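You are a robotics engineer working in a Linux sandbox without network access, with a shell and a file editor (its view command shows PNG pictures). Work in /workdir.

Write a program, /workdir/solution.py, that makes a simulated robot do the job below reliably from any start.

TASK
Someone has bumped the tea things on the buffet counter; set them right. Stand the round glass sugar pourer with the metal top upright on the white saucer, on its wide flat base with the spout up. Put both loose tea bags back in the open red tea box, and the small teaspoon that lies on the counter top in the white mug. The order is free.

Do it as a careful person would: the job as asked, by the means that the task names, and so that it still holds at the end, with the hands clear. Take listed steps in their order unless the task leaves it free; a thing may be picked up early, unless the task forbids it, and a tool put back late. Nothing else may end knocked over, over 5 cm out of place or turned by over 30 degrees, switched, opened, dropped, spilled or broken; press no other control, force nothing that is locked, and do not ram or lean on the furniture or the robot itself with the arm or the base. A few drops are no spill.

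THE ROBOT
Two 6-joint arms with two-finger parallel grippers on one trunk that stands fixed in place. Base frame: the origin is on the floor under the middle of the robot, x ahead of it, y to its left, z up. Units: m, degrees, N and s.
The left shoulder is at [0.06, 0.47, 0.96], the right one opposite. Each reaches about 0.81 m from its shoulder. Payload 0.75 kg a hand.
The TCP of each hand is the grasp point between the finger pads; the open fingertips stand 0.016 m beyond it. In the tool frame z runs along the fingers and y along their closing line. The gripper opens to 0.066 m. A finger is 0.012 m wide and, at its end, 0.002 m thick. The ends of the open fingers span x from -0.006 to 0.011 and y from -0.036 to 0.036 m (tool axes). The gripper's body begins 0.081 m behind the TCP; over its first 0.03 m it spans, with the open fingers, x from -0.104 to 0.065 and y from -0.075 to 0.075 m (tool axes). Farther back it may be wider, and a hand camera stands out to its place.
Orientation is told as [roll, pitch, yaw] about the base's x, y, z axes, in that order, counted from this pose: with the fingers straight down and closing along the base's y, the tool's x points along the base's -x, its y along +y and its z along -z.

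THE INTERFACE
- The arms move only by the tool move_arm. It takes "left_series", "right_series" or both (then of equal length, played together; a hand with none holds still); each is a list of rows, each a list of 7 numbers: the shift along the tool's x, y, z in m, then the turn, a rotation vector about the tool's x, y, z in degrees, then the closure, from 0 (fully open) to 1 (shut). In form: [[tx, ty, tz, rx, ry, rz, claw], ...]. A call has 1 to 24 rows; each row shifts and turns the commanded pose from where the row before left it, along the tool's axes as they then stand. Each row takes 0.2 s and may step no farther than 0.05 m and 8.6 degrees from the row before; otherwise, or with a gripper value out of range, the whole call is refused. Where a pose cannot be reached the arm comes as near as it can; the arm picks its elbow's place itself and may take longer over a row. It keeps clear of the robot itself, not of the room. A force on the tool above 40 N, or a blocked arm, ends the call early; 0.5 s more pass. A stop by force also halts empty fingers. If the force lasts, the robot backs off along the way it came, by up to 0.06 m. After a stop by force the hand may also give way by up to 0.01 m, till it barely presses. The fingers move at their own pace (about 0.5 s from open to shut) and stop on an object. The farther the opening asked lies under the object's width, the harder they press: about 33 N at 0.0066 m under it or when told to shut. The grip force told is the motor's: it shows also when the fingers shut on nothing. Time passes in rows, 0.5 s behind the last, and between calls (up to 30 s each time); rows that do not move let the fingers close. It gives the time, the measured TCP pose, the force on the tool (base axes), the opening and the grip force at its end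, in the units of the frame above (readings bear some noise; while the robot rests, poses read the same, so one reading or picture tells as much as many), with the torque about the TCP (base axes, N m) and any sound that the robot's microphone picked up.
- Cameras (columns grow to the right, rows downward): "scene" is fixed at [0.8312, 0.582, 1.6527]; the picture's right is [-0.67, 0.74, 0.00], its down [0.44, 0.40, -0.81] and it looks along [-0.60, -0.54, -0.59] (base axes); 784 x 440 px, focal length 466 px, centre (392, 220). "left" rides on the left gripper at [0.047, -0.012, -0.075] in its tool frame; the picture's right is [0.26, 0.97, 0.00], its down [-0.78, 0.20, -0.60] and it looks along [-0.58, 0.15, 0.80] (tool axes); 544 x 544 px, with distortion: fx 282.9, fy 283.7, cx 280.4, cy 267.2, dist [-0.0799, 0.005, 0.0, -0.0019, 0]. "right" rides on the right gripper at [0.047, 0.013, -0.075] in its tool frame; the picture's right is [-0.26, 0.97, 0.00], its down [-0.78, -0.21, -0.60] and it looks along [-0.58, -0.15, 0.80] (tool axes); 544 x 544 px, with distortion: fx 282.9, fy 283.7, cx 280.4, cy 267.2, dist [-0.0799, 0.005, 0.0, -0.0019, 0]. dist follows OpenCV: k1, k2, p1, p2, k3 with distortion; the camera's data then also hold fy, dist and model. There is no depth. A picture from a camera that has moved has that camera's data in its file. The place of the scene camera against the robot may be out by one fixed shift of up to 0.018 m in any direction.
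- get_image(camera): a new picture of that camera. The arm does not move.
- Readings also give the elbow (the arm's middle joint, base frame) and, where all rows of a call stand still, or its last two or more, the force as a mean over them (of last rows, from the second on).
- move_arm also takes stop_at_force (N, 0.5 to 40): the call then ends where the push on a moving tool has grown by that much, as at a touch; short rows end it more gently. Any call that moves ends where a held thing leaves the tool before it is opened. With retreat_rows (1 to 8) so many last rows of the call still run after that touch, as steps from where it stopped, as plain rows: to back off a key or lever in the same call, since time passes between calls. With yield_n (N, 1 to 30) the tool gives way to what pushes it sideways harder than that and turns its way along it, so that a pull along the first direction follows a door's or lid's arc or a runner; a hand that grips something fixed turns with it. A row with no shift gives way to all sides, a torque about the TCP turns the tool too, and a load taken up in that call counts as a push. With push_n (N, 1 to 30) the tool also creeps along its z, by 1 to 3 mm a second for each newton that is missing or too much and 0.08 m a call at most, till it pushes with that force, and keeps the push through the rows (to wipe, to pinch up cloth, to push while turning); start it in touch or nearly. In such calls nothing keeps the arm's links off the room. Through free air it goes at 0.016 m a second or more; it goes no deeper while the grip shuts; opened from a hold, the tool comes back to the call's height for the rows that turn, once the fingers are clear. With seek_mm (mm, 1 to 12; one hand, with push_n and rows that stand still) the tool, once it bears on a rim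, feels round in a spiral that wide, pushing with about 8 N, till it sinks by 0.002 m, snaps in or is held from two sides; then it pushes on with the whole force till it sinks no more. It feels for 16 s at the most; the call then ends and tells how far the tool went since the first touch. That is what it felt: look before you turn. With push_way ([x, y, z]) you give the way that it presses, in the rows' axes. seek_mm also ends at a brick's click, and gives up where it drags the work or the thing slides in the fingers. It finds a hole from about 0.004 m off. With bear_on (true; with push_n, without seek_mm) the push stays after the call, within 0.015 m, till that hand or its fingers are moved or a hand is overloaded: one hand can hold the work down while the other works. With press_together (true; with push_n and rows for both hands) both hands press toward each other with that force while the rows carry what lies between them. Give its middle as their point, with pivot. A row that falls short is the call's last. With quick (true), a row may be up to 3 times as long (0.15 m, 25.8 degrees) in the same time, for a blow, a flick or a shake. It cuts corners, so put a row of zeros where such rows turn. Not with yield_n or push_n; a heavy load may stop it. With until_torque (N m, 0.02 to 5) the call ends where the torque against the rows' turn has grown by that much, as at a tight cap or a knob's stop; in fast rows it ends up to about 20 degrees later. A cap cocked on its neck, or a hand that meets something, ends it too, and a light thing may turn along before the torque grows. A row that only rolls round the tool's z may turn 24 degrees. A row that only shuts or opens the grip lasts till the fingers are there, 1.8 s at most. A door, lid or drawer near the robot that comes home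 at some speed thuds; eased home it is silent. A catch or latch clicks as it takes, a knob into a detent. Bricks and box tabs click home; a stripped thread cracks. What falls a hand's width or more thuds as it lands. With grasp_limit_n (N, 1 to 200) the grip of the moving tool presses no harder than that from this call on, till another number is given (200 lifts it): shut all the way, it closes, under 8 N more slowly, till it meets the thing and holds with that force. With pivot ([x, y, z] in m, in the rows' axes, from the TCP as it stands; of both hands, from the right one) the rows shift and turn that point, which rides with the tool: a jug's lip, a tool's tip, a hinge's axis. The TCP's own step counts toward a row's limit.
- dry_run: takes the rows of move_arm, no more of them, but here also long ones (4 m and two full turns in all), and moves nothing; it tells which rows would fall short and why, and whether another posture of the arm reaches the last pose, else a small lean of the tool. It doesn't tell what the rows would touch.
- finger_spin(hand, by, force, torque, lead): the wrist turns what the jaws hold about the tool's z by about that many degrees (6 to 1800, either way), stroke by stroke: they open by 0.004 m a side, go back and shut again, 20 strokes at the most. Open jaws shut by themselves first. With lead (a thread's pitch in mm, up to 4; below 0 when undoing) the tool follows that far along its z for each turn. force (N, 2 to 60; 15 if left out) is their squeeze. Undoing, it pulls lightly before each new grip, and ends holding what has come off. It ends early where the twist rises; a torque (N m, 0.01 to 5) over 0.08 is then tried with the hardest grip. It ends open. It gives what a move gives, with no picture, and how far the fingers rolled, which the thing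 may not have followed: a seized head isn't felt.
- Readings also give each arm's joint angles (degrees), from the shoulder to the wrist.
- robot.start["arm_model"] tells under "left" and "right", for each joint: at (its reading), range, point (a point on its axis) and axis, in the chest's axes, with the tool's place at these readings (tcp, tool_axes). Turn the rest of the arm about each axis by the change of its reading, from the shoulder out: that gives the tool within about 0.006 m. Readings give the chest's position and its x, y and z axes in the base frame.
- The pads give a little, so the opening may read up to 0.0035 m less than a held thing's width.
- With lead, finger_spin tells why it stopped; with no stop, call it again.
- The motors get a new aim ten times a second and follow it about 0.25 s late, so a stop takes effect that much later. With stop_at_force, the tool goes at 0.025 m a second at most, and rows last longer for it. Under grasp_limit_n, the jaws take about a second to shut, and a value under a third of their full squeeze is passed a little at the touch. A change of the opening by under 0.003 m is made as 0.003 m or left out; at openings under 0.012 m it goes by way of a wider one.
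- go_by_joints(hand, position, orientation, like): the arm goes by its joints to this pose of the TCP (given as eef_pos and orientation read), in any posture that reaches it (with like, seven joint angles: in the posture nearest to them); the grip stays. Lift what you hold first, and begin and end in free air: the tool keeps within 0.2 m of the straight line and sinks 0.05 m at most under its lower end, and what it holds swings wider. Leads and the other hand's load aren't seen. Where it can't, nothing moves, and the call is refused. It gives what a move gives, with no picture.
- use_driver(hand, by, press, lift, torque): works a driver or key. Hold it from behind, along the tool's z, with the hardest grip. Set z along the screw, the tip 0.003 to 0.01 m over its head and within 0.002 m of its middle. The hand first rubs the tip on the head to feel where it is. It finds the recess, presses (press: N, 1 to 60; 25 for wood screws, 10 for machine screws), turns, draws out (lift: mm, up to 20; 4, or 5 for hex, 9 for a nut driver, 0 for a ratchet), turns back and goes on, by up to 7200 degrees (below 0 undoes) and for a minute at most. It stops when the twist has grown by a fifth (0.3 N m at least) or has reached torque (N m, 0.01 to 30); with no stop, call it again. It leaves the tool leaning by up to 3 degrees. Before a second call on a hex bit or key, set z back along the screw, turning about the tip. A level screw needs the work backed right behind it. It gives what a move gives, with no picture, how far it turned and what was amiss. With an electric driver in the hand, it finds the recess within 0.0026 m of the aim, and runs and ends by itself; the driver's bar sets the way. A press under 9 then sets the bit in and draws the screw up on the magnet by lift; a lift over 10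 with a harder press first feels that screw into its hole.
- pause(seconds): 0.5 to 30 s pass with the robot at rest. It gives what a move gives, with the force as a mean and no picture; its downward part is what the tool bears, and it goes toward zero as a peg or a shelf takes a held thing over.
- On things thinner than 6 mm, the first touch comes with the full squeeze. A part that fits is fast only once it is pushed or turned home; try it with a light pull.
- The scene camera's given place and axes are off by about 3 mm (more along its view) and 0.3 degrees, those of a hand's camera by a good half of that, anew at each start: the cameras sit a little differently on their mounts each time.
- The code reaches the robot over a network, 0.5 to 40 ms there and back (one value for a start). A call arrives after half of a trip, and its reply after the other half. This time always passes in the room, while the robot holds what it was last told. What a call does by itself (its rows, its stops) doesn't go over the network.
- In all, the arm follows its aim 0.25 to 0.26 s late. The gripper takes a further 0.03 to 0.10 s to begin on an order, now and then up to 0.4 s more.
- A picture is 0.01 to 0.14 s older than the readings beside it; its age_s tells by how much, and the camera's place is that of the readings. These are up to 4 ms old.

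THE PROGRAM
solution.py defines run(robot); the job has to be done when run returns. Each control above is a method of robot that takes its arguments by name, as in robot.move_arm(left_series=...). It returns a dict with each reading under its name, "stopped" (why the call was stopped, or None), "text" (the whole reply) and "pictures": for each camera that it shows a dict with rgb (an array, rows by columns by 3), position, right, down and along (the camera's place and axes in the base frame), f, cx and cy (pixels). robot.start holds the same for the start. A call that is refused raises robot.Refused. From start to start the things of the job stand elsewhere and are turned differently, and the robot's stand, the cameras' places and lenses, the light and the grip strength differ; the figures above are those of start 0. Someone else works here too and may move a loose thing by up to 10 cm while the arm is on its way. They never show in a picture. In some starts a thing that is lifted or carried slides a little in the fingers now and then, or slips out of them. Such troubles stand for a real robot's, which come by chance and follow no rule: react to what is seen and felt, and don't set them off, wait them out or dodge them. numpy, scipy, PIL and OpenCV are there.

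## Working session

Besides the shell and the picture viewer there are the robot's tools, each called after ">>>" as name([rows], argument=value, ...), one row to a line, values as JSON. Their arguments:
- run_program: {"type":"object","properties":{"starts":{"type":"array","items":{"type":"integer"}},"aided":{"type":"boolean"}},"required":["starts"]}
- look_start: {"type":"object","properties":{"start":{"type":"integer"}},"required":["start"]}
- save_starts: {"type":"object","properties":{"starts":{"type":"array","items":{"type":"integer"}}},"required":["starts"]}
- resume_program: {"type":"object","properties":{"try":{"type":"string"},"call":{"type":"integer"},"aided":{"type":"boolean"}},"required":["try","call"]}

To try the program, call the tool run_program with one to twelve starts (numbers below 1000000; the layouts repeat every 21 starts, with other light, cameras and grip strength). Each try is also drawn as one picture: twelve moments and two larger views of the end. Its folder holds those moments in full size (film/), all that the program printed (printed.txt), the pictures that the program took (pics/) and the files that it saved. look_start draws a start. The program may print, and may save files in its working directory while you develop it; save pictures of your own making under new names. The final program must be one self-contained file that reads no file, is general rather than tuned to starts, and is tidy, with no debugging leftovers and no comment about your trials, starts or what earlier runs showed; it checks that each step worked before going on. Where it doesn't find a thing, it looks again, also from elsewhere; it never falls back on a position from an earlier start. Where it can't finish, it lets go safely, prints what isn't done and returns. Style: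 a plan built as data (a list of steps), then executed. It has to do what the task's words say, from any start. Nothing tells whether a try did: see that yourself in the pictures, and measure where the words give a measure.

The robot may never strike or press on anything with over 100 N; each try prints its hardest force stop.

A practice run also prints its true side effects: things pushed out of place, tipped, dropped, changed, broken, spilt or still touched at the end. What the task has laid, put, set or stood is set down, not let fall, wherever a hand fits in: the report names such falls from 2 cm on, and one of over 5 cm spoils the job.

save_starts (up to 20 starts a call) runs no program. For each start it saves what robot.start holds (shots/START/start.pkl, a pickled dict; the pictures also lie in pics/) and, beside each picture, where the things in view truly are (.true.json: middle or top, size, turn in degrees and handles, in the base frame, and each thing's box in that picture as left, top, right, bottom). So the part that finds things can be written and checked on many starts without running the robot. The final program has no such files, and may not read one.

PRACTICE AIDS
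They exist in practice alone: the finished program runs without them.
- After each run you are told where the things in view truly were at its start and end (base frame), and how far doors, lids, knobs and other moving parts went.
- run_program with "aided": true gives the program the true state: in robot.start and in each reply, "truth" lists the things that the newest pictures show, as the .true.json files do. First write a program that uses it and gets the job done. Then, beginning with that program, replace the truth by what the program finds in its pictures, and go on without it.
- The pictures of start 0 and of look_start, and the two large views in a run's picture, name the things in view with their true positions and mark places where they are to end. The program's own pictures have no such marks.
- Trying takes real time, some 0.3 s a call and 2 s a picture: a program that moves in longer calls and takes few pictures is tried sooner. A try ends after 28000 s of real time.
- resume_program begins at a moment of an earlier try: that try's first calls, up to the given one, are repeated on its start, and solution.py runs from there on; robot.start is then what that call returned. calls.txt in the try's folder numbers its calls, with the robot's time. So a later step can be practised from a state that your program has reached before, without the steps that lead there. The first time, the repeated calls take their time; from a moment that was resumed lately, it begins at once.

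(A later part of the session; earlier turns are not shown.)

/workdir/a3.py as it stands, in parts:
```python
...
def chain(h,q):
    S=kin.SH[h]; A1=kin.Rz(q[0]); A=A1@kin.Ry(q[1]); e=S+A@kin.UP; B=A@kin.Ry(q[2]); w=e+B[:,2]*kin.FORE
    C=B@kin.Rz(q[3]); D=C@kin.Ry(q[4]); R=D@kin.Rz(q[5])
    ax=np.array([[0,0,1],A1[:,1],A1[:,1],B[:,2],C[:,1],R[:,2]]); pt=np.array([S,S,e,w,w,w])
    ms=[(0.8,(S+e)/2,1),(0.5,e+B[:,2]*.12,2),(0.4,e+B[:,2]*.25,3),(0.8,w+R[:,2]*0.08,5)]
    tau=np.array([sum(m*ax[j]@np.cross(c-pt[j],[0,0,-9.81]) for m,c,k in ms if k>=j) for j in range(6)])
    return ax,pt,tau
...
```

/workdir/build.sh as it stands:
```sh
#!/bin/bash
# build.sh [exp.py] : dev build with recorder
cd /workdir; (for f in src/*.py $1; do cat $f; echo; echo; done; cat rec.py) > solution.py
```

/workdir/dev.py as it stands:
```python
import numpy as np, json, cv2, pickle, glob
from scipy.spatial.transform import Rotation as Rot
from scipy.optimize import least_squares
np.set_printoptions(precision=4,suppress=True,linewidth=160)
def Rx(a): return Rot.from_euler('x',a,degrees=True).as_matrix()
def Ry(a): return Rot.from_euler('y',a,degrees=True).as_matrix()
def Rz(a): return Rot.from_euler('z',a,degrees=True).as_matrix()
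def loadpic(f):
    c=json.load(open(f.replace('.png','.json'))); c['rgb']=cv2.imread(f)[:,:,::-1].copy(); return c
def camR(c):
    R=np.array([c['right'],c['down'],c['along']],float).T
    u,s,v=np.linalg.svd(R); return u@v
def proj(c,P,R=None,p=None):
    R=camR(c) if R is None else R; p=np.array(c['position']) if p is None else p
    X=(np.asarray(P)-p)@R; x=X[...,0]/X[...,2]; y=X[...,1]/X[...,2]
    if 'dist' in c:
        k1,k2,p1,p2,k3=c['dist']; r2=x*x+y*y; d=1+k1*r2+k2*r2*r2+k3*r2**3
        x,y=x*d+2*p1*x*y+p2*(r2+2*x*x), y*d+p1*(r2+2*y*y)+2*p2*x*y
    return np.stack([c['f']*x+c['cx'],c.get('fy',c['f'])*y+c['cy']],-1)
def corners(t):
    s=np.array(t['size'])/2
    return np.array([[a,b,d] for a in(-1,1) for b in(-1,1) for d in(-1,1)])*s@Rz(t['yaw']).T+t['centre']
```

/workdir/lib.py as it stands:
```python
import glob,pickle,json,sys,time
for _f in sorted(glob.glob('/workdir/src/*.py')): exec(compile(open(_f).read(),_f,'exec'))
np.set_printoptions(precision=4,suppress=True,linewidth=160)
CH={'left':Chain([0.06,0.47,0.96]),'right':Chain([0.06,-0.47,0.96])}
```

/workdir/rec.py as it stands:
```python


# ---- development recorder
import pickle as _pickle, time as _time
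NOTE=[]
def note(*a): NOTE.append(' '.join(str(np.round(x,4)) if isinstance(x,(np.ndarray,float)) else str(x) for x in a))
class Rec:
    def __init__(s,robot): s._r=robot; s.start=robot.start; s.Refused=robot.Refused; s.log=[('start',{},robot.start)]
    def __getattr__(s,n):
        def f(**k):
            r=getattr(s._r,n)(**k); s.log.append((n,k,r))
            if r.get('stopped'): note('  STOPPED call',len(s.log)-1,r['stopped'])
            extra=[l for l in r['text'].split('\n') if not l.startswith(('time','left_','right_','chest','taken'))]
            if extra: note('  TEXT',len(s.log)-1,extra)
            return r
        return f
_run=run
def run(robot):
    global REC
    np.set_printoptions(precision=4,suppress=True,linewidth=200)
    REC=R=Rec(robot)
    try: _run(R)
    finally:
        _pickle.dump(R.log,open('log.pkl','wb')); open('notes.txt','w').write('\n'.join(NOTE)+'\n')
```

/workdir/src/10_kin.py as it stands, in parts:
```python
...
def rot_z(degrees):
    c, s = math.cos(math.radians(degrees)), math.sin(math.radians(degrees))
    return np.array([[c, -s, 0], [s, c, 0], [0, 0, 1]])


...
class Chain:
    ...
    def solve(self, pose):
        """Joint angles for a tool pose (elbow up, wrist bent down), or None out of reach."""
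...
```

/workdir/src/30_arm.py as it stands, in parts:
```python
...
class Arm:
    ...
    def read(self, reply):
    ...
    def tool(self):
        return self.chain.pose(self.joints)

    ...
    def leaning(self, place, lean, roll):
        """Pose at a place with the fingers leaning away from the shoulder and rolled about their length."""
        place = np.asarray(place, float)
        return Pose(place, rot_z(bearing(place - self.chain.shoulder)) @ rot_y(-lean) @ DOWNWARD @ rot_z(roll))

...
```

```bash
cd /workdir; for f in src/*.py; do echo "#### $f"; cat $f; done; echo; echo "#### exp"; cat exp.py
```

```text
#### src/00_head.py
import itertools
import math
from typing import NamedTuple

import cv2
import numpy as np
from scipy import ndimage, optimize
from scipy.spatial.transform import Rotation

#### src/10_kin.py
# ---------------------------------------------------------------- kinematics

UP = np.array([0.0, 0.0, 1.0])
DOWNWARD = np.diag([-1.0, 1.0, -1.0])      # tool axes at roll = pitch = yaw = 0
UPPER_ARM = np.array([0.05955, 0.0, 0.3])
FOREARM = 0.3
WRIST_TO_TCP = 0.1997
JOINT_LOW = np.array([-170.0, -100.0, 24.0, -150.0, 12.0, -168.0])
JOINT_HIGH = np.array([170.0, 66.0, 172.0, 150.0, 121.0, 168.0])


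def unit(v):
    v = np.asarray(v, float)
    return v / np.maximum(np.linalg.norm(v, axis=-1, keepdims=True), 1e-12)


def rot_x(degrees):
    c, s = math.cos(math.radians(degrees)), math.sin(math.radians(degrees))
    return np.array([[1, 0, 0], [0, c, -s], [0, s, c]])


def rot_y(degrees):
    c, s = math.cos(math.radians(degrees)), math.sin(math.radians(degrees))
    return np.array([[c, 0, s], [0, 1, 0], [-s, 0, c]])


def rot_z(degrees):
    c, s = math.cos(math.radians(degrees)), math.sin(math.radians(degrees))
    return np.array([[c, -s, 0], [s, c, 0], [0, 0, 1]])


def turn(vector):
    """Rotation matrix of a rotation vector (radians)."""
    return cv2.Rodrigues(np.asarray(vector, float))[0]


def turn_of(matrix):
    """Rotation vector (radians) of a rotation matrix."""
    return Rotation.from_matrix(matrix).as_rotvec()


def bearing(v):
    return math.degrees(math.atan2(v[1], v[0]))


def angle_between(a, b):
    return math.degrees(math.acos(np.clip(unit(a) @ unit(b), -1, 1)))


class Pose(NamedTuple):
    p: np.ndarray
    R: np.ndarray

    def __matmul__(self, other):
        return Pose(self.p + self.R @ other.p, self.R @ other.R)

    def inverse(self):
        return Pose(-self.R.T @ self.p, self.R.T)

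    def apply(self, points):
        return np.asarray(points) @ self.R.T + self.p

    def local(self, points):
        return (np.asarray(points) - self.p) @ self.R

    def moved(self, shift):
        return Pose(self.p + shift, self.R)

    def toward(self, other, share):
        return Pose(self.p + (other.p - self.p) * share, self.R @ turn(turn_of(self.R.T @ other.R) * share))

    def gap(self, other):
        """Distance (m) and angle (degrees) to another pose."""
        return np.linalg.norm(other.p - self.p), math.degrees(np.linalg.norm(turn_of(self.R.T @ other.R)))


class Chain:
    """The six joints of one arm; angles in degrees."""

    def __init__(self, shoulder):
        self.shoulder = np.asarray(shoulder, float)

    def links(self, q):
        """Tool pose, the joints' axes and a point on each axis."""
        waist = rot_z(q[0])
        upper = waist @ rot_y(q[1])
        fore = upper @ rot_y(q[2])
        rolled = fore @ rot_z(q[3])
        tool = rolled @ rot_y(q[4]) @ rot_z(q[5])
        elbow = self.shoulder + upper @ UPPER_ARM
        wrist = elbow + fore[:, 2] * FOREARM
        axes = np.array([UP, waist[:, 1], waist[:, 1], fore[:, 2], rolled[:, 1], tool[:, 2]])
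        points = np.array([self.shoulder, self.shoulder, elbow, wrist, wrist, wrist])
        return Pose(wrist + tool[:, 2] * WRIST_TO_TCP, tool), axes, points

    def pose(self, q):
        return self.links(q)[0]

    def solve(self, pose):
        """Joint angles for a tool pose (elbow up, wrist bent down), or None out of reach."""
        wrist = pose.p - pose.R[:, 2] * WRIST_TO_TCP - self.shoulder
        length = np.linalg.norm(UPPER_ARM)
        cosine = (wrist @ wrist - length ** 2 - FOREARM ** 2) / (2 * length * FOREARM)
        if abs(cosine) > 1:
            return None
        bend = math.acos(cosine)
        crank = math.atan2(UPPER_ARM[0], UPPER_ARM[2])
        lean = (math.atan2(math.hypot(wrist[0], wrist[1]), wrist[2])
                - math.atan2(FOREARM * math.sin(bend), length + FOREARM * cosine))
        arm = [bearing(wrist), math.degrees(lean - crank), math.degrees(bend + crank)]
        m = (rot_z(arm[0]) @ rot_y(arm[1] + arm[2])).T @ pose.R
        hand = [math.atan2(m[1, 2], m[0, 2]), math.acos(np.clip(m[2, 2], -1, 1)), math.atan2(m[2, 1], -m[2, 0])]
        return np.r_[arm, np.degrees(hand)]
#### src/20_cal.py
# ---------------------------------------------------------------- cameras

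class View:
    """One picture with its lens. `pose` is the camera's best known place."""

    def __init__(self, picture):
        self.rgb = np.ascontiguousarray(picture["rgb"])
        self.focal = np.array([picture["f"], picture.get("fy", picture["f"])], float)
        self.centre = np.array([picture["cx"], picture["cy"]], float)
        self.dist = np.array(picture.get("dist", np.zeros(5)), float)
        axes = np.array([picture["right"], picture["down"], picture["along"]], float).T
        self.pose = Pose(np.array(picture["position"], float), Rotation.from_matrix(axes).as_matrix())
        self.free = np.ones(self.rgb.shape[:2], bool)
        self.cache = {}

    def project(self, points):
        """Pixels of points of the base frame; far outside the picture for those out of sight."""
        local = self.pose.local(points)
        depth = np.maximum(local[..., 2], 1e-4)
        x, y = local[..., 0] / depth, local[..., 1] / depth
        k1, k2, p1, p2, k3 = self.dist
        r2 = np.minimum(x * x + y * y, 3.0)
        gain = 1 + r2 * (k1 + r2 * (k2 + r2 * k3))
        u = x * gain + 2 * p1 * x * y + p2 * (r2 + 2 * x * x)
        v = y * gain + p1 * (r2 + 2 * y * y) + 2 * p2 * x * y
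        pixels = np.stack([u, v], -1) * self.focal + self.centre
        return np.where((r2 < 3.0)[..., None], pixels, -1000.0)

    def straighten(self, pixels):
        """Pixels as undistorted x/z and y/z of the camera's frame."""
        matrix = np.array([[self.focal[0], 0, self.centre[0]], [0, self.focal[1], self.centre[1]], [0, 0, 1]])
        pixels = np.asarray(pixels, float).reshape(-1, 1, 2)
        return cv2.undistortPointsIter(pixels, matrix, self.dist, None, None, (3, 20, 1e-8)).reshape(-1, 2)


class Calibration:
    """Finds each arm's joint offsets and its camera's seat by a bundle adjustment of the hand pictures."""

    OFFSET_SPREAD = np.r_[np.radians([1.2, 0.7, 0.7, 4.0, 2.5, 4.0]), [0.002] * 3, np.radians([0.25] * 3)]
    VIEW_SPREAD = np.r_[[0.0004] * 3, np.radians([0.08] * 3)]

    def __init__(self, chains):
        self.chains = chains
        self.errors = {side: np.zeros(12) for side in chains}
        self.sift = cv2.SIFT_create(nfeatures=1500, contrastThreshold=0.015)
        self.views, self.features, self.pairs = [], [], []

    def joint_offsets(self, side):
        return np.degrees(self.errors[side][:6])

    def camera(self, view):
        """The camera's pose for a hand view, and its derivative by the arm's twelve errors."""
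        error = self.errors[view.side]
        tool, axes, points = self.chains[view.side].links(view.joints + np.degrees(error[:6]))
        pose = tool @ Pose(view.mount.p + error[6:9], turn(error[9:]) @ view.mount.R)
        slope = np.zeros((6, 12))
        slope[:3, :6], slope[3:, :6] = np.cross(axes, pose.p - points).T, axes.T
        slope[:3, 6:9] = slope[3:, 9:] = tool.R
        return pose, slope

    def add(self, view):
        grey = cv2.cvtColor(view.rgb, cv2.COLOR_RGB2GRAY)
        keys, marks = self.sift.detectAndCompute(grey, view.free.astype(np.uint8))
        if len(keys) < 20:
            return
        spots = view.straighten([key.pt for key in keys])
        marks = np.sqrt(marks / marks.sum(1, keepdims=True))
        for other, (other_spots, other_marks) in enumerate(self.features):
            likeness = marks @ other_marks.T
            best = likeness.argmax(1)
            second, first = np.partition(likeness, -2, axis=1)[:, -2:].T
            mine = np.flatnonzero((1 - first < 0.6 * (1 - second)) & (likeness.argmax(0)[best] == np.arange(len(best))))
            if len(mine) < 14:
                continue
            inliers = cv2.findEssentialMat(spots[mine], other_spots[best[mine]], np.eye(3), cv2.RANSAC, 0.999,
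                                           1.0 / view.focal[0])[1]
            if inliers is not None and inliers.sum() >= 14:
                self.pairs += [((len(self.views), i), (other, best[i])) for i in mine[inliers.ravel() > 0]]
        self.views.append(view)
        self.features.append((spots, marks))

    def sightings(self):
        """For all matched features: index of the view, index of the point, place in the picture."""
        group = {}
        for a, b in self.pairs:
            merged = group.get(a, {a}) | group.get(b, {b})
            if len({view for view, _ in merged}) == len(merged):
                group.update(dict.fromkeys(merged, merged))
        tracks = sorted({tuple(sorted(track)) for track in group.values()})
        rows = [(view, k, *self.features[view][0][i]) for k, track in enumerate(tracks) for view, i in track]
        rows = np.array(rows).reshape(-1, 4)
        return rows[:, 0].astype(int), rows[:, 1].astype(int), rows[:, 2:]

    def solve(self):
        """Adjust the errors and the views' poses; returns the number of well matched features of each arm."""
        seen_in, point_of, spots = self.sightings()
        if len(spots) < 100:
            return dict.fromkeys(self.chains, 0)
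        count, sides, focal = len(self.views), list(self.chains), self.views[0].focal[0]
        weight = 1 / np.r_[np.tile(self.OFFSET_SPREAD, len(sides)), np.tile(self.VIEW_SPREAD, count)] ** 2
        state = np.r_[np.concatenate([self.errors[side] for side in sides]), np.zeros(6 * count)]
        shared = 12 * len(sides)

        def total(values, index):
            sums = np.zeros((index.max() + 1,) + values.shape[1:])
            np.add.at(sums, index, values)
            return sums

        def place_views():
            slopes = np.zeros((count, 6, len(state)))
            for k, side in enumerate(sides):
                self.errors[side] = state[12 * k:12 * k + 12].copy()
            for k, view in enumerate(self.views):
                first = 12 * sides.index(view.side)
                pose, slopes[k, :, first:first + 12] = self.camera(view)
                slopes[k, :, shared + 6 * k:shared + 6 * k + 6] = np.eye(6)
                own = state[shared + 6 * k:shared + 6 * k + 6]
                view.pose = Pose(pose.p + own[:3], turn(own[3:]) @ pose.R)
            return (np.array([v.pose.p for v in self.views])[seen_in],
                    np.array([v.pose.R for v in self.views])[seen_in], slopes.reshape(6 * count, -1))

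        trust = np.ones(len(spots))
        for scale in np.r_[np.geomspace(30, 0.6, 14), [0.6] * 6]:
            eyes, axes, slopes = place_views()
            rays = unit(np.einsum("nij,nj->ni", axes, np.c_[spots, np.ones(len(spots))]))
            across = (np.eye(3) - rays[:, :, None] * rays[:, None, :]) * (trust + 1e-3)[:, None, None]
            points = np.linalg.solve(total(across, point_of) + 1e-9 * np.eye(3),
                                     total(across @ eyes[:, :, None], point_of))[:, :, 0]
            reach = points[point_of] - eyes
            local = np.einsum("nji,nj->ni", axes, reach)
            depth = np.maximum(local[:, 2], 0.05)
            expected = local[:, :2] / depth[:, None]
            miss = (expected - spots) * focal
            trust = (local[:, 2] > 0.05) / (1 + (miss ** 2).sum(1) / scale ** 2)
            by_local = np.concatenate([np.broadcast_to(np.eye(2), (len(spots), 2, 2)), -expected[:, :, None]], 2)
            root = np.sqrt(trust) / scale
            by_point = by_local @ axes.transpose(0, 2, 1) * (root * focal / depth)[:, None, None]
            by_view = np.zeros((len(spots), 2, count, 6))
            by_view[np.arange(len(spots)), :, seen_in] = np.concatenate(
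                [-by_point, np.cross(by_point, reach[:, None, :])], 2)
            rest = np.concatenate([by_view.reshape(len(spots), 2, -1), (miss * root[:, None])[:, :, None]], 2)
            back = by_point.transpose(0, 2, 1)
            absorbed = np.linalg.solve(total(back @ by_point, point_of) + 1e-3 * np.eye(3), total(back @ rest, point_of))
            rest = (rest - by_point @ absorbed[point_of]).reshape(2 * len(spots), -1)
            normal = rest.T @ rest
            state -= np.linalg.solve(slopes.T @ normal[:-1, :-1] @ slopes + np.diag(weight),
                                     slopes.T @ normal[:-1, -1] + weight * state)
        place_views()
        self.points = points[total(trust > 0.4, point_of) >= 3]
        side_of = np.array([view.side for view in self.views])[seen_in]
        return {side: int((trust[side_of == side] > 0.4).sum()) for side in sides}
#### src/30_arm.py
# ---------------------------------------------------------------- arms

FULL_OPENING = 0.066
FINGERTIP = 0.016
# One finger as two convex parts, in tool axes, with y counted outward from its tip's inner face.
FINGER_PARTS = (
    np.array([[x, y, z] for z, xs, ys in ((FINGERTIP, (-0.003, 0.007), (0.0, 0.003)),
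                                          (-0.055, (-0.027, 0.023), (0.007, 0.031))) for x in xs for y in ys]),
    np.array([[0.018 + 0.011 * math.cos(a), y, -0.052 + 0.011 * math.sin(a)]
              for a in np.radians(np.arange(0, 360, 45)) for y in (0.004, 0.025)]
             + [[x, y, -0.08] for x in (-0.027, 0.022) for y in (0.004, 0.025)]),
)


def finger_points(opening, steps):
    """Point sets that fill the convex parts of both fingers."""
    for part, sign in itertools.product(FINGER_PARTS, (-1, 1)):
        corners = (part + [0, opening / 2, 0]) * [1, sign, 1]
        first, second = np.triu_indices(len(corners), 1)
        shares = np.linspace(0, 1, steps)[:, None, None]
        yield (corners[first] * (1 - shares) + corners[second] * shares).reshape(-1, 3)


class Arm:
    """One arm. Poses and joints given to it are true ones: it allows for the joints' offsets, sag and friction."""

    def __init__(self, robot, side):
        self.robot, self.side = robot, side
        start = robot.start
        model = start["arm_model"][side]
        self.chain = Chain(np.add(start["chest position"], model["point"][1]))
        self.signs = np.array([1, 1, 1, 1, 1, 1] if model["axis"][0][2] > 0 else [-1, 1, 1, -1, 1, -1])
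        self.offsets = np.zeros(6)
        self.trim = np.zeros(6)
        self.claw = 0.0
        self.read(start)
        self.aim = self.reading.copy()
        self.home = self.reading.copy()
        self.mount = self.chain.pose(self.reading).inverse() @ View(start["pictures"][side]).pose

    def read(self, reply):
        side = self.side
        self.reply = reply
        axes = Rotation.from_euler("xyz", reply[side + "_orientation"], degrees=True).as_matrix() @ DOWNWARD
        coarse = np.delete(reply[side + "_joint angles"], 2) * self.signs
        fine = self.chain.solve(Pose(np.array(reply[side + "_eef_pos"]), axes))
        self.reading = fine if fine is not None and np.abs(fine - coarse).max() < 0.6 else coarse
        self.opening = reply[side + "_gripper_width"]
        self.force = np.array(reply[side + "_contact_force"])

    @property
    def joints(self):
        return self.reading + self.offsets

    @property
    def tool(self):
        return self.chain.pose(self.joints)

    def solve(self, pose):
        """True joints for a pose, or None where the arm has no comfortable posture for it."""
        q = self.chain.solve(pose)
        if q is None or np.any(q - self.offsets < JOINT_LOW) or np.any(q - self.offsets > JOINT_HIGH):
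            return None
        return q

    def leaning(self, place, lean, roll):
        """Pose at a place with the fingers leaning away from the shoulder and rolled about their length."""
        place = np.asarray(place, float)
        return Pose(place, rot_z(bearing(place - self.chain.shoulder)) @ rot_y(-lean) @ DOWNWARD @ rot_z(roll))

    def line(self, goal, start=None):
        """Joints along the straight way to a pose, or None if some part of it is out of reach."""
        start = start or self.tool
        distance, angle = start.gap(goal)
        steps = max(1, math.ceil(distance / 0.012), math.ceil(angle / 4))
        path = [self.chain.solve(start)] + [self.solve(start.toward(goal, k / steps)) for k in range(1, steps + 1)]
        if any(q is None for q in path) or np.abs(np.diff(path, axis=0)).max() > 30:
            return None
        return path[1:]

    def dead_band(self, q):
        """Middle and half width of the range in which each joint comes to rest about its command."""
        tool, _, points = self.chain.links(q)
        reach = np.linalg.norm((np.array([points[2], points[3], tool.p]) - self.chain.shoulder)[:, :2], axis=1)
        load = reach @ [7.0, 7.5, 3.0] if q[1] > -10 else reach[1:] @ [7.5, 3.0]
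        return (np.array([0, 0.175 * load, -0.08, 0, 0.3, 0]),
                np.array([0.16, 0.55 + 0.095 * load, 0.55, 0.22, 0.3, 0.15]))

    def commands(self, path):
        """Motor commands that make the soft joints follow a path of true joints."""
        held, command = self.joints, self.aim
        for q in path:
            middle, width = self.dead_band(q)
            moving = np.abs(q - held) > 0.07
            command = np.where(moving, q - self.offsets - middle + width * np.sign(q - held) + self.trim, command)
            command[2] = max(command[2], JOINT_LOW[2] - 3)
            held = np.where(moving, q, held)
            yield command

    def timed(self, path, speed):
        """The path resampled to one point a row, starting and ending gently; speed is the share of the limit."""
        path = np.array([self.joints, *path])
        poses = [self.chain.pose(q) for q in path]
        gaps = np.array([a.gap(b) for a, b in zip(poses, poses[1:])])
        length = np.r_[0, np.cumsum(np.max(np.c_[gaps / [0.036, 7.0], np.abs(np.diff(path, axis=0)) / 10], 1) + 1e-6)]
        rows = math.ceil(length[-1] / speed * 1.2)
        time = np.arange(1, rows + 1) / rows
        done = length[-1] * (time - 0.6 * np.sin(2 * np.pi * time) / (2 * np.pi) * min(1, 4 / rows))
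        return np.array([np.interp(done, length, joint) for joint in path.T]).T

    def send(self, commands, still=0, **options):
        """Play commands; returns the reason if the robot stopped early."""
        rows, aims, last = [], [], self.aim
        for command in commands:
            distance, angle = self.chain.pose(last).gap(self.chain.pose(command))
            parts = max(1, math.ceil(distance / 0.044), math.ceil(angle / 7.8))
            aims += [last + (command - last) * k / parts for k in range(1, parts + 1)]
            last = command
        aims += [last] * still
        for before, after in zip([self.aim] + aims, aims):
            step = self.chain.pose(before).inverse() @ self.chain.pose(after)
            rows.append([*step.p.tolist(), *np.degrees(turn_of(step.R)).tolist(), self.claw])
        for first in range(0, len(rows), 24):
            reply = self.robot.move_arm(**{self.side + "_series": rows[first:first + 24]}, **options)
            self.read(reply)
            if reply["stopped"]:
                self.aim = self.reading.copy()
                return reply["stopped"]
            self.aim = aims[min(first + 24, len(aims)) - 1]
        return None

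    def follow(self, path, speed=1.0, still=0, **options):
        return self.send(list(self.commands(self.timed(path, speed))), still, **options)

    def synchronise(self):
        """Give the motors a command that is known exactly, at the present place."""
        aim = self.reading - self.dead_band(self.reading)[0]
        pose = self.chain.pose(aim)
        angles = Rotation.from_matrix(pose.R @ DOWNWARD).as_euler("xyz", degrees=True)
        try:
            self.read(self.robot.go_by_joints(hand=self.side, position=pose.p.tolist(), orientation=angles.tolist(),
                                              like=self.reply[self.side + "_joint angles"]))
        except self.robot.Refused:
            pass
        self.aim = aim

    def settle(self, goal, tolerance=0.0015, tries=4):
        """Correct small errors in free air; returns the distance that is left."""
        q = self.chain.solve(goal)
        for _ in range(tries):
            distance, angle = self.tool.gap(goal)
            if q is None or (distance < tolerance and angle < 1.0):
                break
            if self.follow([q], speed=0.15, still=1):
                break
            self.trim = np.clip(self.trim + 0.6 * (q - self.joints), -1.2, 1.2)
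        return self.tool.gap(goal)[0]

    def set_opening(self, opening, still=3, **options):
        self.claw = float(np.clip(1 - opening / FULL_OPENING, 0, 1))
        return self.send([], still, **options)

    def look(self):
        """A picture of the hand camera, with the fingers masked."""
        view = View(self.robot.get_image(camera=self.side)["pictures"][self.side])
        joints = self.chain.solve(view.pose @ self.mount.inverse())
        view.side, view.mount = self.side, self.mount
        view.joints = joints if joints is not None and np.abs(joints - self.reading).max() < 2 else self.reading
        tool = view.pose @ self.mount.inverse()
        hidden = np.zeros(view.free.shape, np.uint8)
        for points in finger_points(self.opening, 6):
            pixels = view.project(tool.apply(points))
            cv2.fillConvexPoly(hidden, cv2.convexHull(pixels[pixels[:, 0] > -900].astype(np.int32)), 1)
        view.free = cv2.dilate(hidden, cv2.getStructuringElement(cv2.MORPH_ELLIPSE, (25, 25))) == 0
        return view

#### exp
SURVEY = (((0.36, -0.36, 1.15), 0, -40), ((0.44, -0.16, 1.11), 10, 0), ((0.31, -0.20, 1.14), 0, 45), ((0.33, -0.02, 1.14), 15, 60),
          ((0.47, -0.06, 1.13), 30, 115), ((0.52, -0.20, 1.15), 25, 155))
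def run(robot):
    for side,m in (('right',1),('left',-1)):
        a=Arm(robot,side); a.synchronise()
        for (x,y,z),lean,roll in SURVEY:
            g=a.leaning((x,y*m,z),lean,roll*m); q=a.solve(g)
            a.follow([a.joints+(q-a.joints)*k/10 for k in range(1,11)],still=3); e=a.tool.p-g.p; dq=a.joints-q
            n=len(REC.log)
            if roll in (0,60,155): a.settle(g)
            note(side,e*1000,dq,'settled',len(REC.log)-n,(a.tool.p-g.p)*1000,a.trim)
            a.look()
        a.follow([a.joints+(a.home-a.joints)*k/10 for k in range(1,11)])
```

View /workdir/start0/pics/000_scene.png

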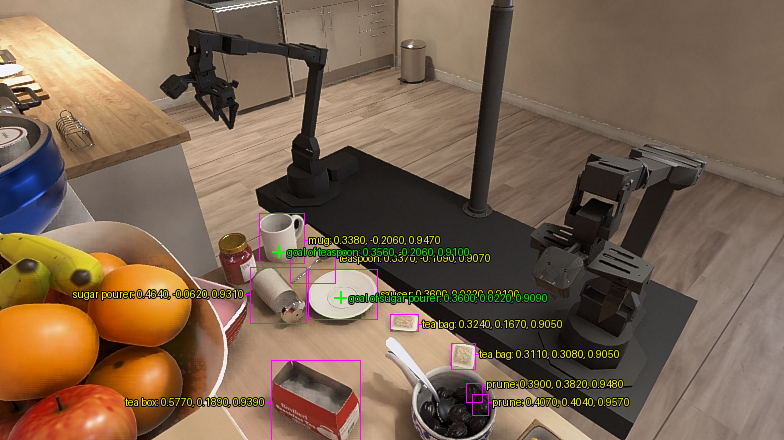

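```bash
cd /workdir; ls shots/0 shots/0/pics; cat shots/0/pics/*scene*.true.json | head -c 3000; cat a3.py | head -60; cat mont.py
```

```text
shots/0:
pics
start.pkl

shots/0/pics:
000_left.json
000_left.png
000_left.true.json
000_right.json
000_right.png
000_right.true.json
000_scene.json
000_scene.png
000_scene.true.json
{"time_s": 0.0, "things": [{"name": "sugar pourer", "centre": [0.464, -0.062, 0.931], "size": [0.068, 0.068, 0.135], "yaw": 169.0, "tilt": 93, "foot_top_z": [0.88, 0.981], "box": [250, 267, 306, 323]}, {"name": "saucer", "centre": [0.36, 0.022, 0.91], "size": [0.15, 0.148, 0.02], "yaw": -93.0, "tilt": 0, "foot_top_z": [0.9, 0.92], "box": [308, 269, 377, 319]}, {"name": "tea bag", "centre": [0.324, 0.167, 0.905], "size": [0.044, 0.056, 0.01], "yaw": 35.0, "tilt": 0, "foot_top_z": [0.9, 0.91], "box": [390, 314, 418, 331]}, {"name": "tea box", "centre": [0.577, 0.189, 0.939], "size": [0.14, 0.066, 0.078], "yaw": 104.0, "tilt": 0, "foot_top_z": [0.9, 0.978], "box": [271, 360, 360, 440]}, {"name": "tea bag", "centre": [0.311, 0.308, 0.905], "size": [0.044, 0.056, 0.01], "yaw": -61.0, "tilt": 0, "foot_top_z": [0.9, 0.91], "box": [451, 343, 475, 369]}, {"name": "teaspoon", "centre": [0.337, -0.109, 0.907], "size": [0.14, 0.029, 0.014], "yaw": -177.0, "tilt": 0, "foot_top_z": [0.9, 0.914], "handles": [[0.356, -0.108, 0.907]], "box": [290, 249, 335, 283]}, {"name": "mug", "centre": [0.338, -0.206, 0.947], "size": [0.116, 0.078, 0.095], "yaw": -179.0, "tilt": 0, "foot_top_z": [0.9, 0.995], "handles": [[0.285, -0.207, 0.955]], "box": [259, 213, 304, 263]}, {"name": "walnut half", "centre": [0.422, 0.511, 0.975], "size": [0.035, 0.028, 0.016], "yaw": -88.0, "tilt": 30, "foot_top_z": [0.957, 0.993]}, {"name": "walnut half", "centre": [0.413, 0.514, 0.962], "size":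 [0.036, 0.029, 0.016], "yaw": -170.0, "tilt": 17, "foot_top_z": [0.949, 0.974]}, {"name": "prune", "centre": [0.407, 0.404, 0.957], "size": [0.037, 0.026, 0.018], "yaw": -153.0, "tilt": 7, "foot_top_z": [0.946, 0.968], "box": [472, 394, 488, 415]}, {"name": "walnut half", "centre": [0.411, 0.563, 0.965], "size": [0.035, 0.028, 0.016], "yaw": -108.0, "tilt": 19, "foot_top_z": [0.951, 0.98]}, {"name": "walnut half", "centre": [0.41, 0.582, 0.974], "size": [0.036, 0.028, 0.016], "yaw": -179.0, "tilt": 38, "foot_top_z": [0.957, 0.991]}, {"name": "walnut half", "centre": [0.416, 0.524, 0.949], "size": [0.036, 0.028, 0.016], "yaw": 116.0, "tilt": 36, "foot_top_z": [0.93, 0.968]}, {"name": "prune", "centre": [0.39, 0.382, 0.948], "size": [0.035, 0.026, 0.018], "yaw": -114.0, "tilt": 19, "foot_top_z": [0.933, 0.964], "box": [466, 383, 482, 402]}, {"name": "walnut half", "centre": [0.437, 0.555, 0.969], "size": [0.036, 0.029, 0.016], "yaw": 123.0, "tilt": 105, "foot_top_z": [0.944, 0.993]}, {"name": "walnut half", "centre": [0.435, 0.536, 0.96], "size": [0.036, 0.029, 0.016], "yaw": -51.0, "tilt": 21, "foot_top_z": [0.945, 0.974]}]}from dev import *
import kin,sys
def chain(h,q):
    S=kin.SH[h]; A1=kin.Rz(q[0]); A=A1@kin.Ry(q[1]); e=S+A@kin.UP; B=A@kin.Ry(q[2]); w=e+B[:,2]*kin.FORE
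    C=B@kin.Rz(q[3]); D=C@kin.Ry(q[4]); R=D@kin.Rz(q[5])
    ax=np.array([[0,0,1],A1[:,1],A1[:,1],B[:,2],C[:,1],R[:,2]]); pt=np.array([S,S,e,w,w,w])
    ms=[(0.8,(S+e)/2,1),(0.5,e+B[:,2]*.12,2),(0.4,e+B[:,2]*.25,3),(0.8,w+R[:,2]*0.08,5)]
    tau=np.array([sum(m*ax[j]@np.cross(c-pt[j],[0,0,-9.81]) for m,c,k in ms if k>=j) for j in range(6)])
    return ax,pt,tau
def fit(run,h,use,verbose=False):
    L=pickle.load(open(f'runs/{run}/log.pkl','rb')); recs=[r for r in L if 'pic' in r]
    Rs,ps,X,ci,pi,e=pickle.load(open(f'runs/{run}/ba.pkl','rb'))
    D=[]
    for k,r in enumerate(recs):
        if r['h']!=h: continue
        c=r['pic']; p,R=kin.pose(r['r'],h); q=kin.joints(r['r'],h); Rc=camR(c)
        D.append((q,Rc,c['position'],Rs[k],ps[k],chain(h,q)[2],np.sign(q-kin.ik(h,*r['cmd']))))
    def res(x):
        o=[]
        for q,Rc,pc,Rt,pt,tau,sg in D:
            p,R=kin.fk(h,q); Rm=R.T@Rc; pm=R.T@(pc-p)
            dq=x[:6]*('q' in use)+x[6:12]*tau*('flex' in use)+x[12:18]*np.tanh(tau/0.05)*('play' in use)+x[31:37]*sg*('dir' in use)+x[37:43]*np.radians(q-D[0][0])*('gain' in use)
            p2,R2=kin.fk(h,q+dq)
            if 'mount' in use: Rm=Rot.from_rotvec(np.radians(x[18:21])).as_matrix()@Rm; pm=pm+x[21:24]/1000
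            Rw=Rot.from_rotvec(np.radians(x[24:27])).as_matrix()
            c0=np.array([0.4,0,0.9])
            o.append(np.r_[(Rw@(p2+R2@pm-c0)*(1+x[30]/100)+c0+x[27:30]/1000-pt)*1000,np.degrees(Rot.from_matrix(Rw@R2@Rm@Rt.T).as_rotvec())*5])
        return np.r_[np.ravel(o),x[:18]*0.1,x[18:21]*0.3,x[21:24]*0.2,x[24:30]*[.1,.1,.1,.02,.02,.02],x[30]*0.1,x[31:]*0.1]
    s=least_squares(res,np.zeros(43)); r=s.fun[:len(D)*6].reshape(-1,6)
    print(run,h,use,'rms mm %.2f deg %.3f'%(np.sqrt((r[:,:3]**2).mean()),np.sqrt((r[:,3:]**2).mean())/5))
    if verbose: x=s.x.round(2); print('   q',x[:6],'flex',x[6:12],'play',x[12:18],'\n   mount',x[18:24],'world',x[24:31],'dir',x[31:37],'gain',x[37:43])
for run in (sys.argv[1:] if __name__=="__main__" else []):
  for h in('right','left'):
    for use,v in ((('q',),1),(('q','mount'),0),(('q','mount','flex'),0),(('q','mount','flex','play'),1),(('q','mount','flex','play','dir'),0),(('q','mount','flex','play','gain'),0)):
        fit(run,h,use,v)
import sys,cv2,numpy as np
out=sys.argv[1]; cols=int(sys.argv[2]); sc=float(sys.argv[3])
ims=[]
for f in sys.argv[4:]:
    im=cv2.imread(f); im=cv2.resize(im,None,fx=sc,fy=sc,interpolation=cv2.INTER_AREA if sc<1 else cv2.INTER_CUBIC)
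    cv2.putText(im,'/'.join(f.split('/')[-3::2]),(4,14),0,0.45,(0,255,255),1); ims.append(im)
h=max(i.shape[0] for i in ims); w=max(i.shape[1] for i in ims)
rows=(len(ims)+cols-1)//cols
M=np.zeros((rows*h,cols*w,3),np.uint8)
for k,i in enumerate(ims): M[k//cols*h:k//cols*h+i.shape[0],k%cols*w:k%cols*w+i.shape[1]]=i
cv2.imwrite(out,M)
```

```bash
cd /workdir; python - <<'E'
import re
s=open('src/30_arm.py').read()
a=s.index('        reach = np.linalg.norm((np.array([points[2]'); b=s.index('        return (np.array([0, 0.175')
s=s[:a]+'''        reach = (np.array([points[2], points[3], tool.p]) - self.chain.shoulder) @ rot_z(q[0])[:, 0]
        load = reach @ [7.52, 9.94, 3.14]
'''+s[b:]
open('src/30_arm.py','w').write(s)
E
./build.sh exp.py; python -c "import solution"
```

```text
(no output)
```

>>> run_program(starts=[0], aided=true)

```text
start 0: the program crashed; ended at 11 s after 9 calls; force stops 0; side effects: none; picture: runs/007_start0/film.png
truly, at the start (base frame, m): sugar pourer middle [0.464, -0.062, 0.931], turned 169.0 degrees; saucer middle [0.36, 0.022, 0.91], turned -93.0 degrees; tea bag middle [0.324, 0.167, 0.905], turned 35.0 degrees; tea box middle [0.577, 0.189, 0.939], turned 104.0 degrees; tea bag middle [0.311, 0.308, 0.905], turned -61.0 degrees; teaspoon middle [0.337, -0.109, 0.907], turned -177.0 degrees; mug middle [0.338, -0.206, 0.947], turned -179.0 degrees; walnut half middle [0.422, 0.511, 0.975], turned -88.0 degrees; walnut half middle [0.413, 0.514, 0.962], turned -170.0 degrees; prune middle [0.407, 0.404, 0.957], turned -153.0 degrees; walnut half middle [0.411, 0.563, 0.965], turned -108.0 degrees; walnut half middle [0.41, 0.582, 0.974], turned -179.0 degrees; walnut half middle [0.416, 0.524, 0.949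], turned 116.0 degrees; prune middle [0.39, 0.382, 0.948], turned -114.0 degrees; walnut half middle [0.437, 0.555, 0.969], turned 123.0 degrees; walnut half middle [0.435, 0.536, 0.96], turned -51.0 degrees
truly, at the end (base frame, m): sugar pourer middle [0.464, -0.062, 0.931], turned 169.0 degrees; saucer middle [0.36, 0.022, 0.91], turned -93.0 degrees; tea bag middle [0.324, 0.167, 0.905], turned 35.0 degrees; tea box middle [0.577, 0.189, 0.939], turned 104.0 degrees; tea bag middle [0.311, 0.308, 0.905], turned -61.0 degrees; teaspoon middle [0.337, -0.109, 0.907], turned -177.0 degrees; mug middle [0.338, -0.206, 0.947], turned -179.0 degrees; lid middle [0.469, -0.209, 0.999], turned -95.0 degrees; walnut half middle [0.422, 0.511, 0.975], turned -88.0 degrees; walnut half middle [0.413, 0.514, 0.962], turned -170.0 degrees; prune middle [0.407, 0.404, 0.957], turned -153.0 degrees; walnut half middle [0.411, 0.563, 0.965], turned -108.0 degrees; walnut half middle [0.41, 0.582, 0.974], turned -179.0 degrees; walnut half middle [0.416, 0.524, 0.949], turned 116.0 degrees; prune middle [0.39, 0.382, 0.948], turned -114.0 degrees; walnut half middle [0.437, 0.555, 0.969], turned 123.0 degrees
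Traceback (most recent call last):
  File "solution.py", line 493, in run
    try: _run(R)
         ~~~~^^^
  File "solution.py", line 464, in run
    a.follow([a.joints+(q-a.joints)*k/10 for k in range(1,11)],still=3); e=a.tool.p-g.p; dq=a.joints-q
                        ~^~~~~~~~~
TypeError: unsupported operand type(s) for -: 'NoneType' and 'float'
```

```bash
cd /workdir; cat runs/007_start0/notes.txt; cat > t1.py <<'E'
from lib import *
class A(Arm):
    def __init__(s,side): s.side=side; s.chain=CH[side]; s.offsets=np.zeros(6)
a=A('right')
SURVEY = (((0.36, -0.36, 1.15), 0, -40), ((0.44, -0.16, 1.11), 10, 0), ((0.31, -0.20, 1.14), 0, 45), ((0.33, -0.02, 1.14), 15, 60),
          ((0.47, -0.06, 1.13), 30, 115), ((0.52, -0.20, 1.15), 25, 155))
for p,l,r in SURVEY: print(a.chain.solve(a.leaning(p,l,r)))
print(pickle.load(open('shots/0/start.pkl','rb'))['arm_model']['right'])
E
python t1.py
```

```text
  TEXT 2 ["right joints allow a turn about the tool's z of: [210.0, -130.0]"]
right [ 2.2 -0.6 -3.9] [-0.1003  0.1065  0.6573 -0.2259 -0.8162 -0.1317] settled 0 [ 2.2 -0.6 -3.9] [0. 0. 0. 0. 0. 0.]
  TEXT 4 ["right joints allow a turn about the tool's z of: [170.0, -170.0]"]
  TEXT 5 ["right joints allow a turn about the tool's z of: [170.0, -170.0]"]
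  TEXT 6 ["right joints allow a turn about the tool's z of: [170.0, -170.0]"]
right [ 2.2  0.6 -4.2] [-0.2465  0.3205  0.3179  0.3453 -0.5372 -0.1982] settled 2 [0.8 0.1 0.8] [ 0.133   0.0109 -0.0542 -0.0337  0.0432  0.1853]
  TEXT 8 ["right joints allow a turn about the tool's z of: [130.0, -220.0]"]
right [-1.8  0.5 -3. ] [ 0.1436 -0.1021  0.7276  0.221  -0.2722  0.095 ] settled 0 [-1.8  0.5 -3. ] [ 0.133   0.0109 -0.0542 -0.0337  0.0432  0.1853]
[ 20.1363  -5.2255  78.6621   0.     106.5635 -40.    ]
[39.2072 22.6316 49.3731 -0.     97.9953  0.    ]
[ 47.2026   3.9592  69.6756   0.     106.3652  45.    ]
[ 59.0362  34.4579  23.4856  -0.     107.0564  60.    ]
[ 45.      30.181   37.5781   0.      82.2409 115.    ]
[ 30.4111  23.3801  43.1973   0.      88.4226 155.    ]
{'at': [-0.05, -19.3, 0.0, 90.93, 0.1, 108.85, -0.09], 'range': [[-175.0, 175.0], [-104.0, 70.0], [0.0, 0.0], [2.0, 178.0], [-175.0, 175.0], [-105.0, 126.0], [-175.0, 175.0]], 'point': [[0.06, -0.47, -0.048], [0.06, -0.47, 0.0], [0.06, -0.47, 0.0], [0.0171, -0.47, 0.3028], [0.2069, -0.4701, 0.3658], [0.3018, -0.4702, 0.3973], [0.3009, -0.47, 0.2926]], 'axis': [[0.0, 0.0, 1.0], [0.0008, 1.0, 0.0], [0.0, 0.0, 0.0], [0.0008, 1.0, 0.0], [0.9491, -0.0008, 0.3151], [0.0003, 1.0, 0.0017], [-0.0085, 0.0017, -1.0]], 'slides': [False, False, False, False, False, False, False], 'tcp': [0.3002, -0.4699, 0.1976], 'tool_axes': [[-1.0, -0.0004, 0.0077], [-0.0004, 1.0, 0.0017], [-0.0077, 0.0017, -1.0]]}
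```

```bash
cd /workdir; sed -i 's/((0.33, -0.02, 1.14), 15, 60)/((0.33, -0.04, 1.14), 22, 60)/' exp.py; sed -i "s/'taken'))/'taken','left joints','right joints'))/" rec.py; ./build.sh exp.py
```

```text
(no output)
```

>>> run_program(starts=[0], aided=true)

```text
start 0: the program ran to its end; ended at 64 s after 45 calls; force stops 0; side effects: none; picture: runs/008_start0/film.png
truly, at the start (base frame, m): sugar pourer middle [0.464, -0.062, 0.931], turned 169.0 degrees; saucer middle [0.36, 0.022, 0.91], turned -93.0 degrees; tea bag middle [0.324, 0.167, 0.905], turned 35.0 degrees; tea box middle [0.577, 0.189, 0.939], turned 104.0 degrees; tea bag middle [0.311, 0.308, 0.905], turned -61.0 degrees; teaspoon middle [0.337, -0.109, 0.907], turned -177.0 degrees; mug middle [0.338, -0.206, 0.947], turned -179.0 degrees; walnut half middle [0.422, 0.511, 0.975], turned -88.0 degrees; walnut half middle [0.413, 0.514, 0.962], turned -170.0 degrees; prune middle [0.407, 0.404, 0.957], turned -153.0 degrees; walnut half middle [0.411, 0.563, 0.965], turned -108.0 degrees; walnut half middle [0.41, 0.582, 0.974], turned -179.0 degrees; walnut half middle [0.416, 0.524, 0.949], turned 116.0 degrees; prune middle [0.39, 0.382, 0.948], turned -114.0 degrees; walnut half middle [0.437, 0.555, 0.969], turned 123.0 degrees; walnut half middle [0.435, 0.536, 0.96], turned -51.0 degrees
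truly, at the end (base frame, m): sugar pourer middle [0.464, -0.062, 0.931], turned 169.0 degrees; saucer middle [0.36, 0.022, 0.91], turned -93.0 degrees; tea bag middle [0.324, 0.167, 0.905], turned 35.0 degrees; tea box middle [0.577, 0.189, 0.939], turned 104.0 degrees; tea bag middle [0.311, 0.308, 0.905], turned -61.0 degrees; teaspoon middle [0.337, -0.109, 0.907], turned -177.0 degrees; mug middle [0.338, -0.206, 0.947], turned -179.0 degrees; walnut half middle [0.422, 0.511, 0.975], turned -88.0 degrees; walnut half middle [0.413, 0.514, 0.962], turned -170.0 degrees; prune middle [0.407, 0.404, 0.957], turned -153.0 degrees; walnut half middle [0.411, 0.563, 0.965], turned -108.0 degrees; walnut half middle [0.41, 0.582, 0.974], turned -179.0 degrees; walnut half middle [0.437, 0.555, 0.969], turned 123.0 degrees; prune middle [0.39, 0.382, 0.948], turned -114.0 degrees; walnut half middle [0.435, 0.536, 0.96], turned -51.0 degrees; walnut half middle [0.449, 0.505, 0.962], turned -177.0 degrees
```

```bash
cd /workdir; cat runs/008_start0/notes.txt; ls runs/008_start0/pics | head -40; python mont.py pics/m.png 4 0.7 runs/008_start0/pics/*_right.png runs/008_start0/pics/*_left.png
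```

```text
right [ 2.2 -0.6 -3.9] [-0.1003  0.1065  0.6573 -0.2259 -0.8162 -0.1317] settled 0 [ 2.2 -0.6 -3.9] [0. 0. 0. 0. 0. 0.]
right [ 2.1  0.3 -3.9] [-0.2674  0.4797 -0.021   0.3483 -0.1574 -0.2163] settled 4 [1.3 0.6 0.2] [ 0.041  -0.2157  0.1593  0.1835 -0.0023  0.0066]
right [-2.   0.5 -1.7] [ 0.0903  0.0508  0.2753  0.3677  0.1692 -0.0161] settled 0 [-2.   0.5 -1.7] [ 0.041  -0.2157  0.1593  0.1835 -0.0023  0.0066]
right [ 1.4  0.4 -2.4] [-0.0881  0.009   0.4872 -0.0546 -0.5588 -0.0889] settled 4 [-1.2  1.1  4.1] [-0.0242  0.1354 -0.3283  0.0244  0.4029 -0.1178]
right [ 1.5  1.2 -2.6] [ 0.0728  0.2072  0.2093 -0.2759 -0.5039  0.0121] settled 0 [ 1.5  1.2 -2.6] [-0.0242  0.1354 -0.3283  0.0244  0.4029 -0.1178]
right [-0.9  0.6 -3.7] [ 0.0122 -0.0227  0.6473  0.2468 -0.1018 -0.3209] settled 3 [ 0.3 -0.1 -1.2] [ 0.0585  0.0063 -0.5522  0.0702  0.1801  0.1293]
left [ 0.4 -1.6 -2.8] [-0.2355  0.1171  0.4269 -0.014  -0.4033 -0.4696] settled 0 [ 0.4 -1.6 -2.8] [0. 0. 0. 0. 0. 0.]
left [ 2.3 -1.4 -3.7] [ 0.112   0.534  -0.1249 -0.1724 -0.3083  0.3831] settled 4 [-1.   0.   2.2] [ 0.0051 -0.0151 -0.1529 -0.0541  0.1671 -0.0602]
left [-0.5  1.9 -1.7] [ 0.1445 -0.364   0.8022  0.0001 -0.2968  0.0535] settled 0 [-0.5  1.9 -1.7] [ 0.0051 -0.0151 -0.1529 -0.0541  0.1671 -0.0602]
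left [ 2.3 -1.4 -2.1] [ 0.0867  0.693  -0.7022  0.1238  0.2535  0.0519] settled 1 [-0.  -0.5 -0.7] [-0.0538 -0.0673 -0.152   0.1418  0.1946 -0.0517]
left [ 2.  -0.1 -1.6] [ 0.0346  0.4667 -0.5117  0.2871  0.1396 -0.1782] settled 0 [ 2.  -0.1 -1.6] [-0.0538 -0.0673 -0.152   0.1418  0.1946 -0.0517]
left [-2.   1.1 -3. ] [ 0.0108 -0.0776  0.4856 -0.047   0.4697  0.3201] settled 1 [ 1.  -0.3  0.4] [-0.0853  0.0628 -0.405   0.1835  0.6114 -0.0083]
000_left.json
000_left.png
000_right.json
000_right.png
000_scene.json
000_scene.png
003_right.json
003_right.png
010_right.json
010_right.png
013_right.json
013_right.png
020_right.json
020_right.png
022_right.json
022_right.png
028_right.json
028_right.png
033_left.json
033_left.png
040_left.json
040_left.png
043_left.json
043_left.png
046_left.json
046_left.png
049_left.json
049_left.png
052_left.json
052_left.png
```

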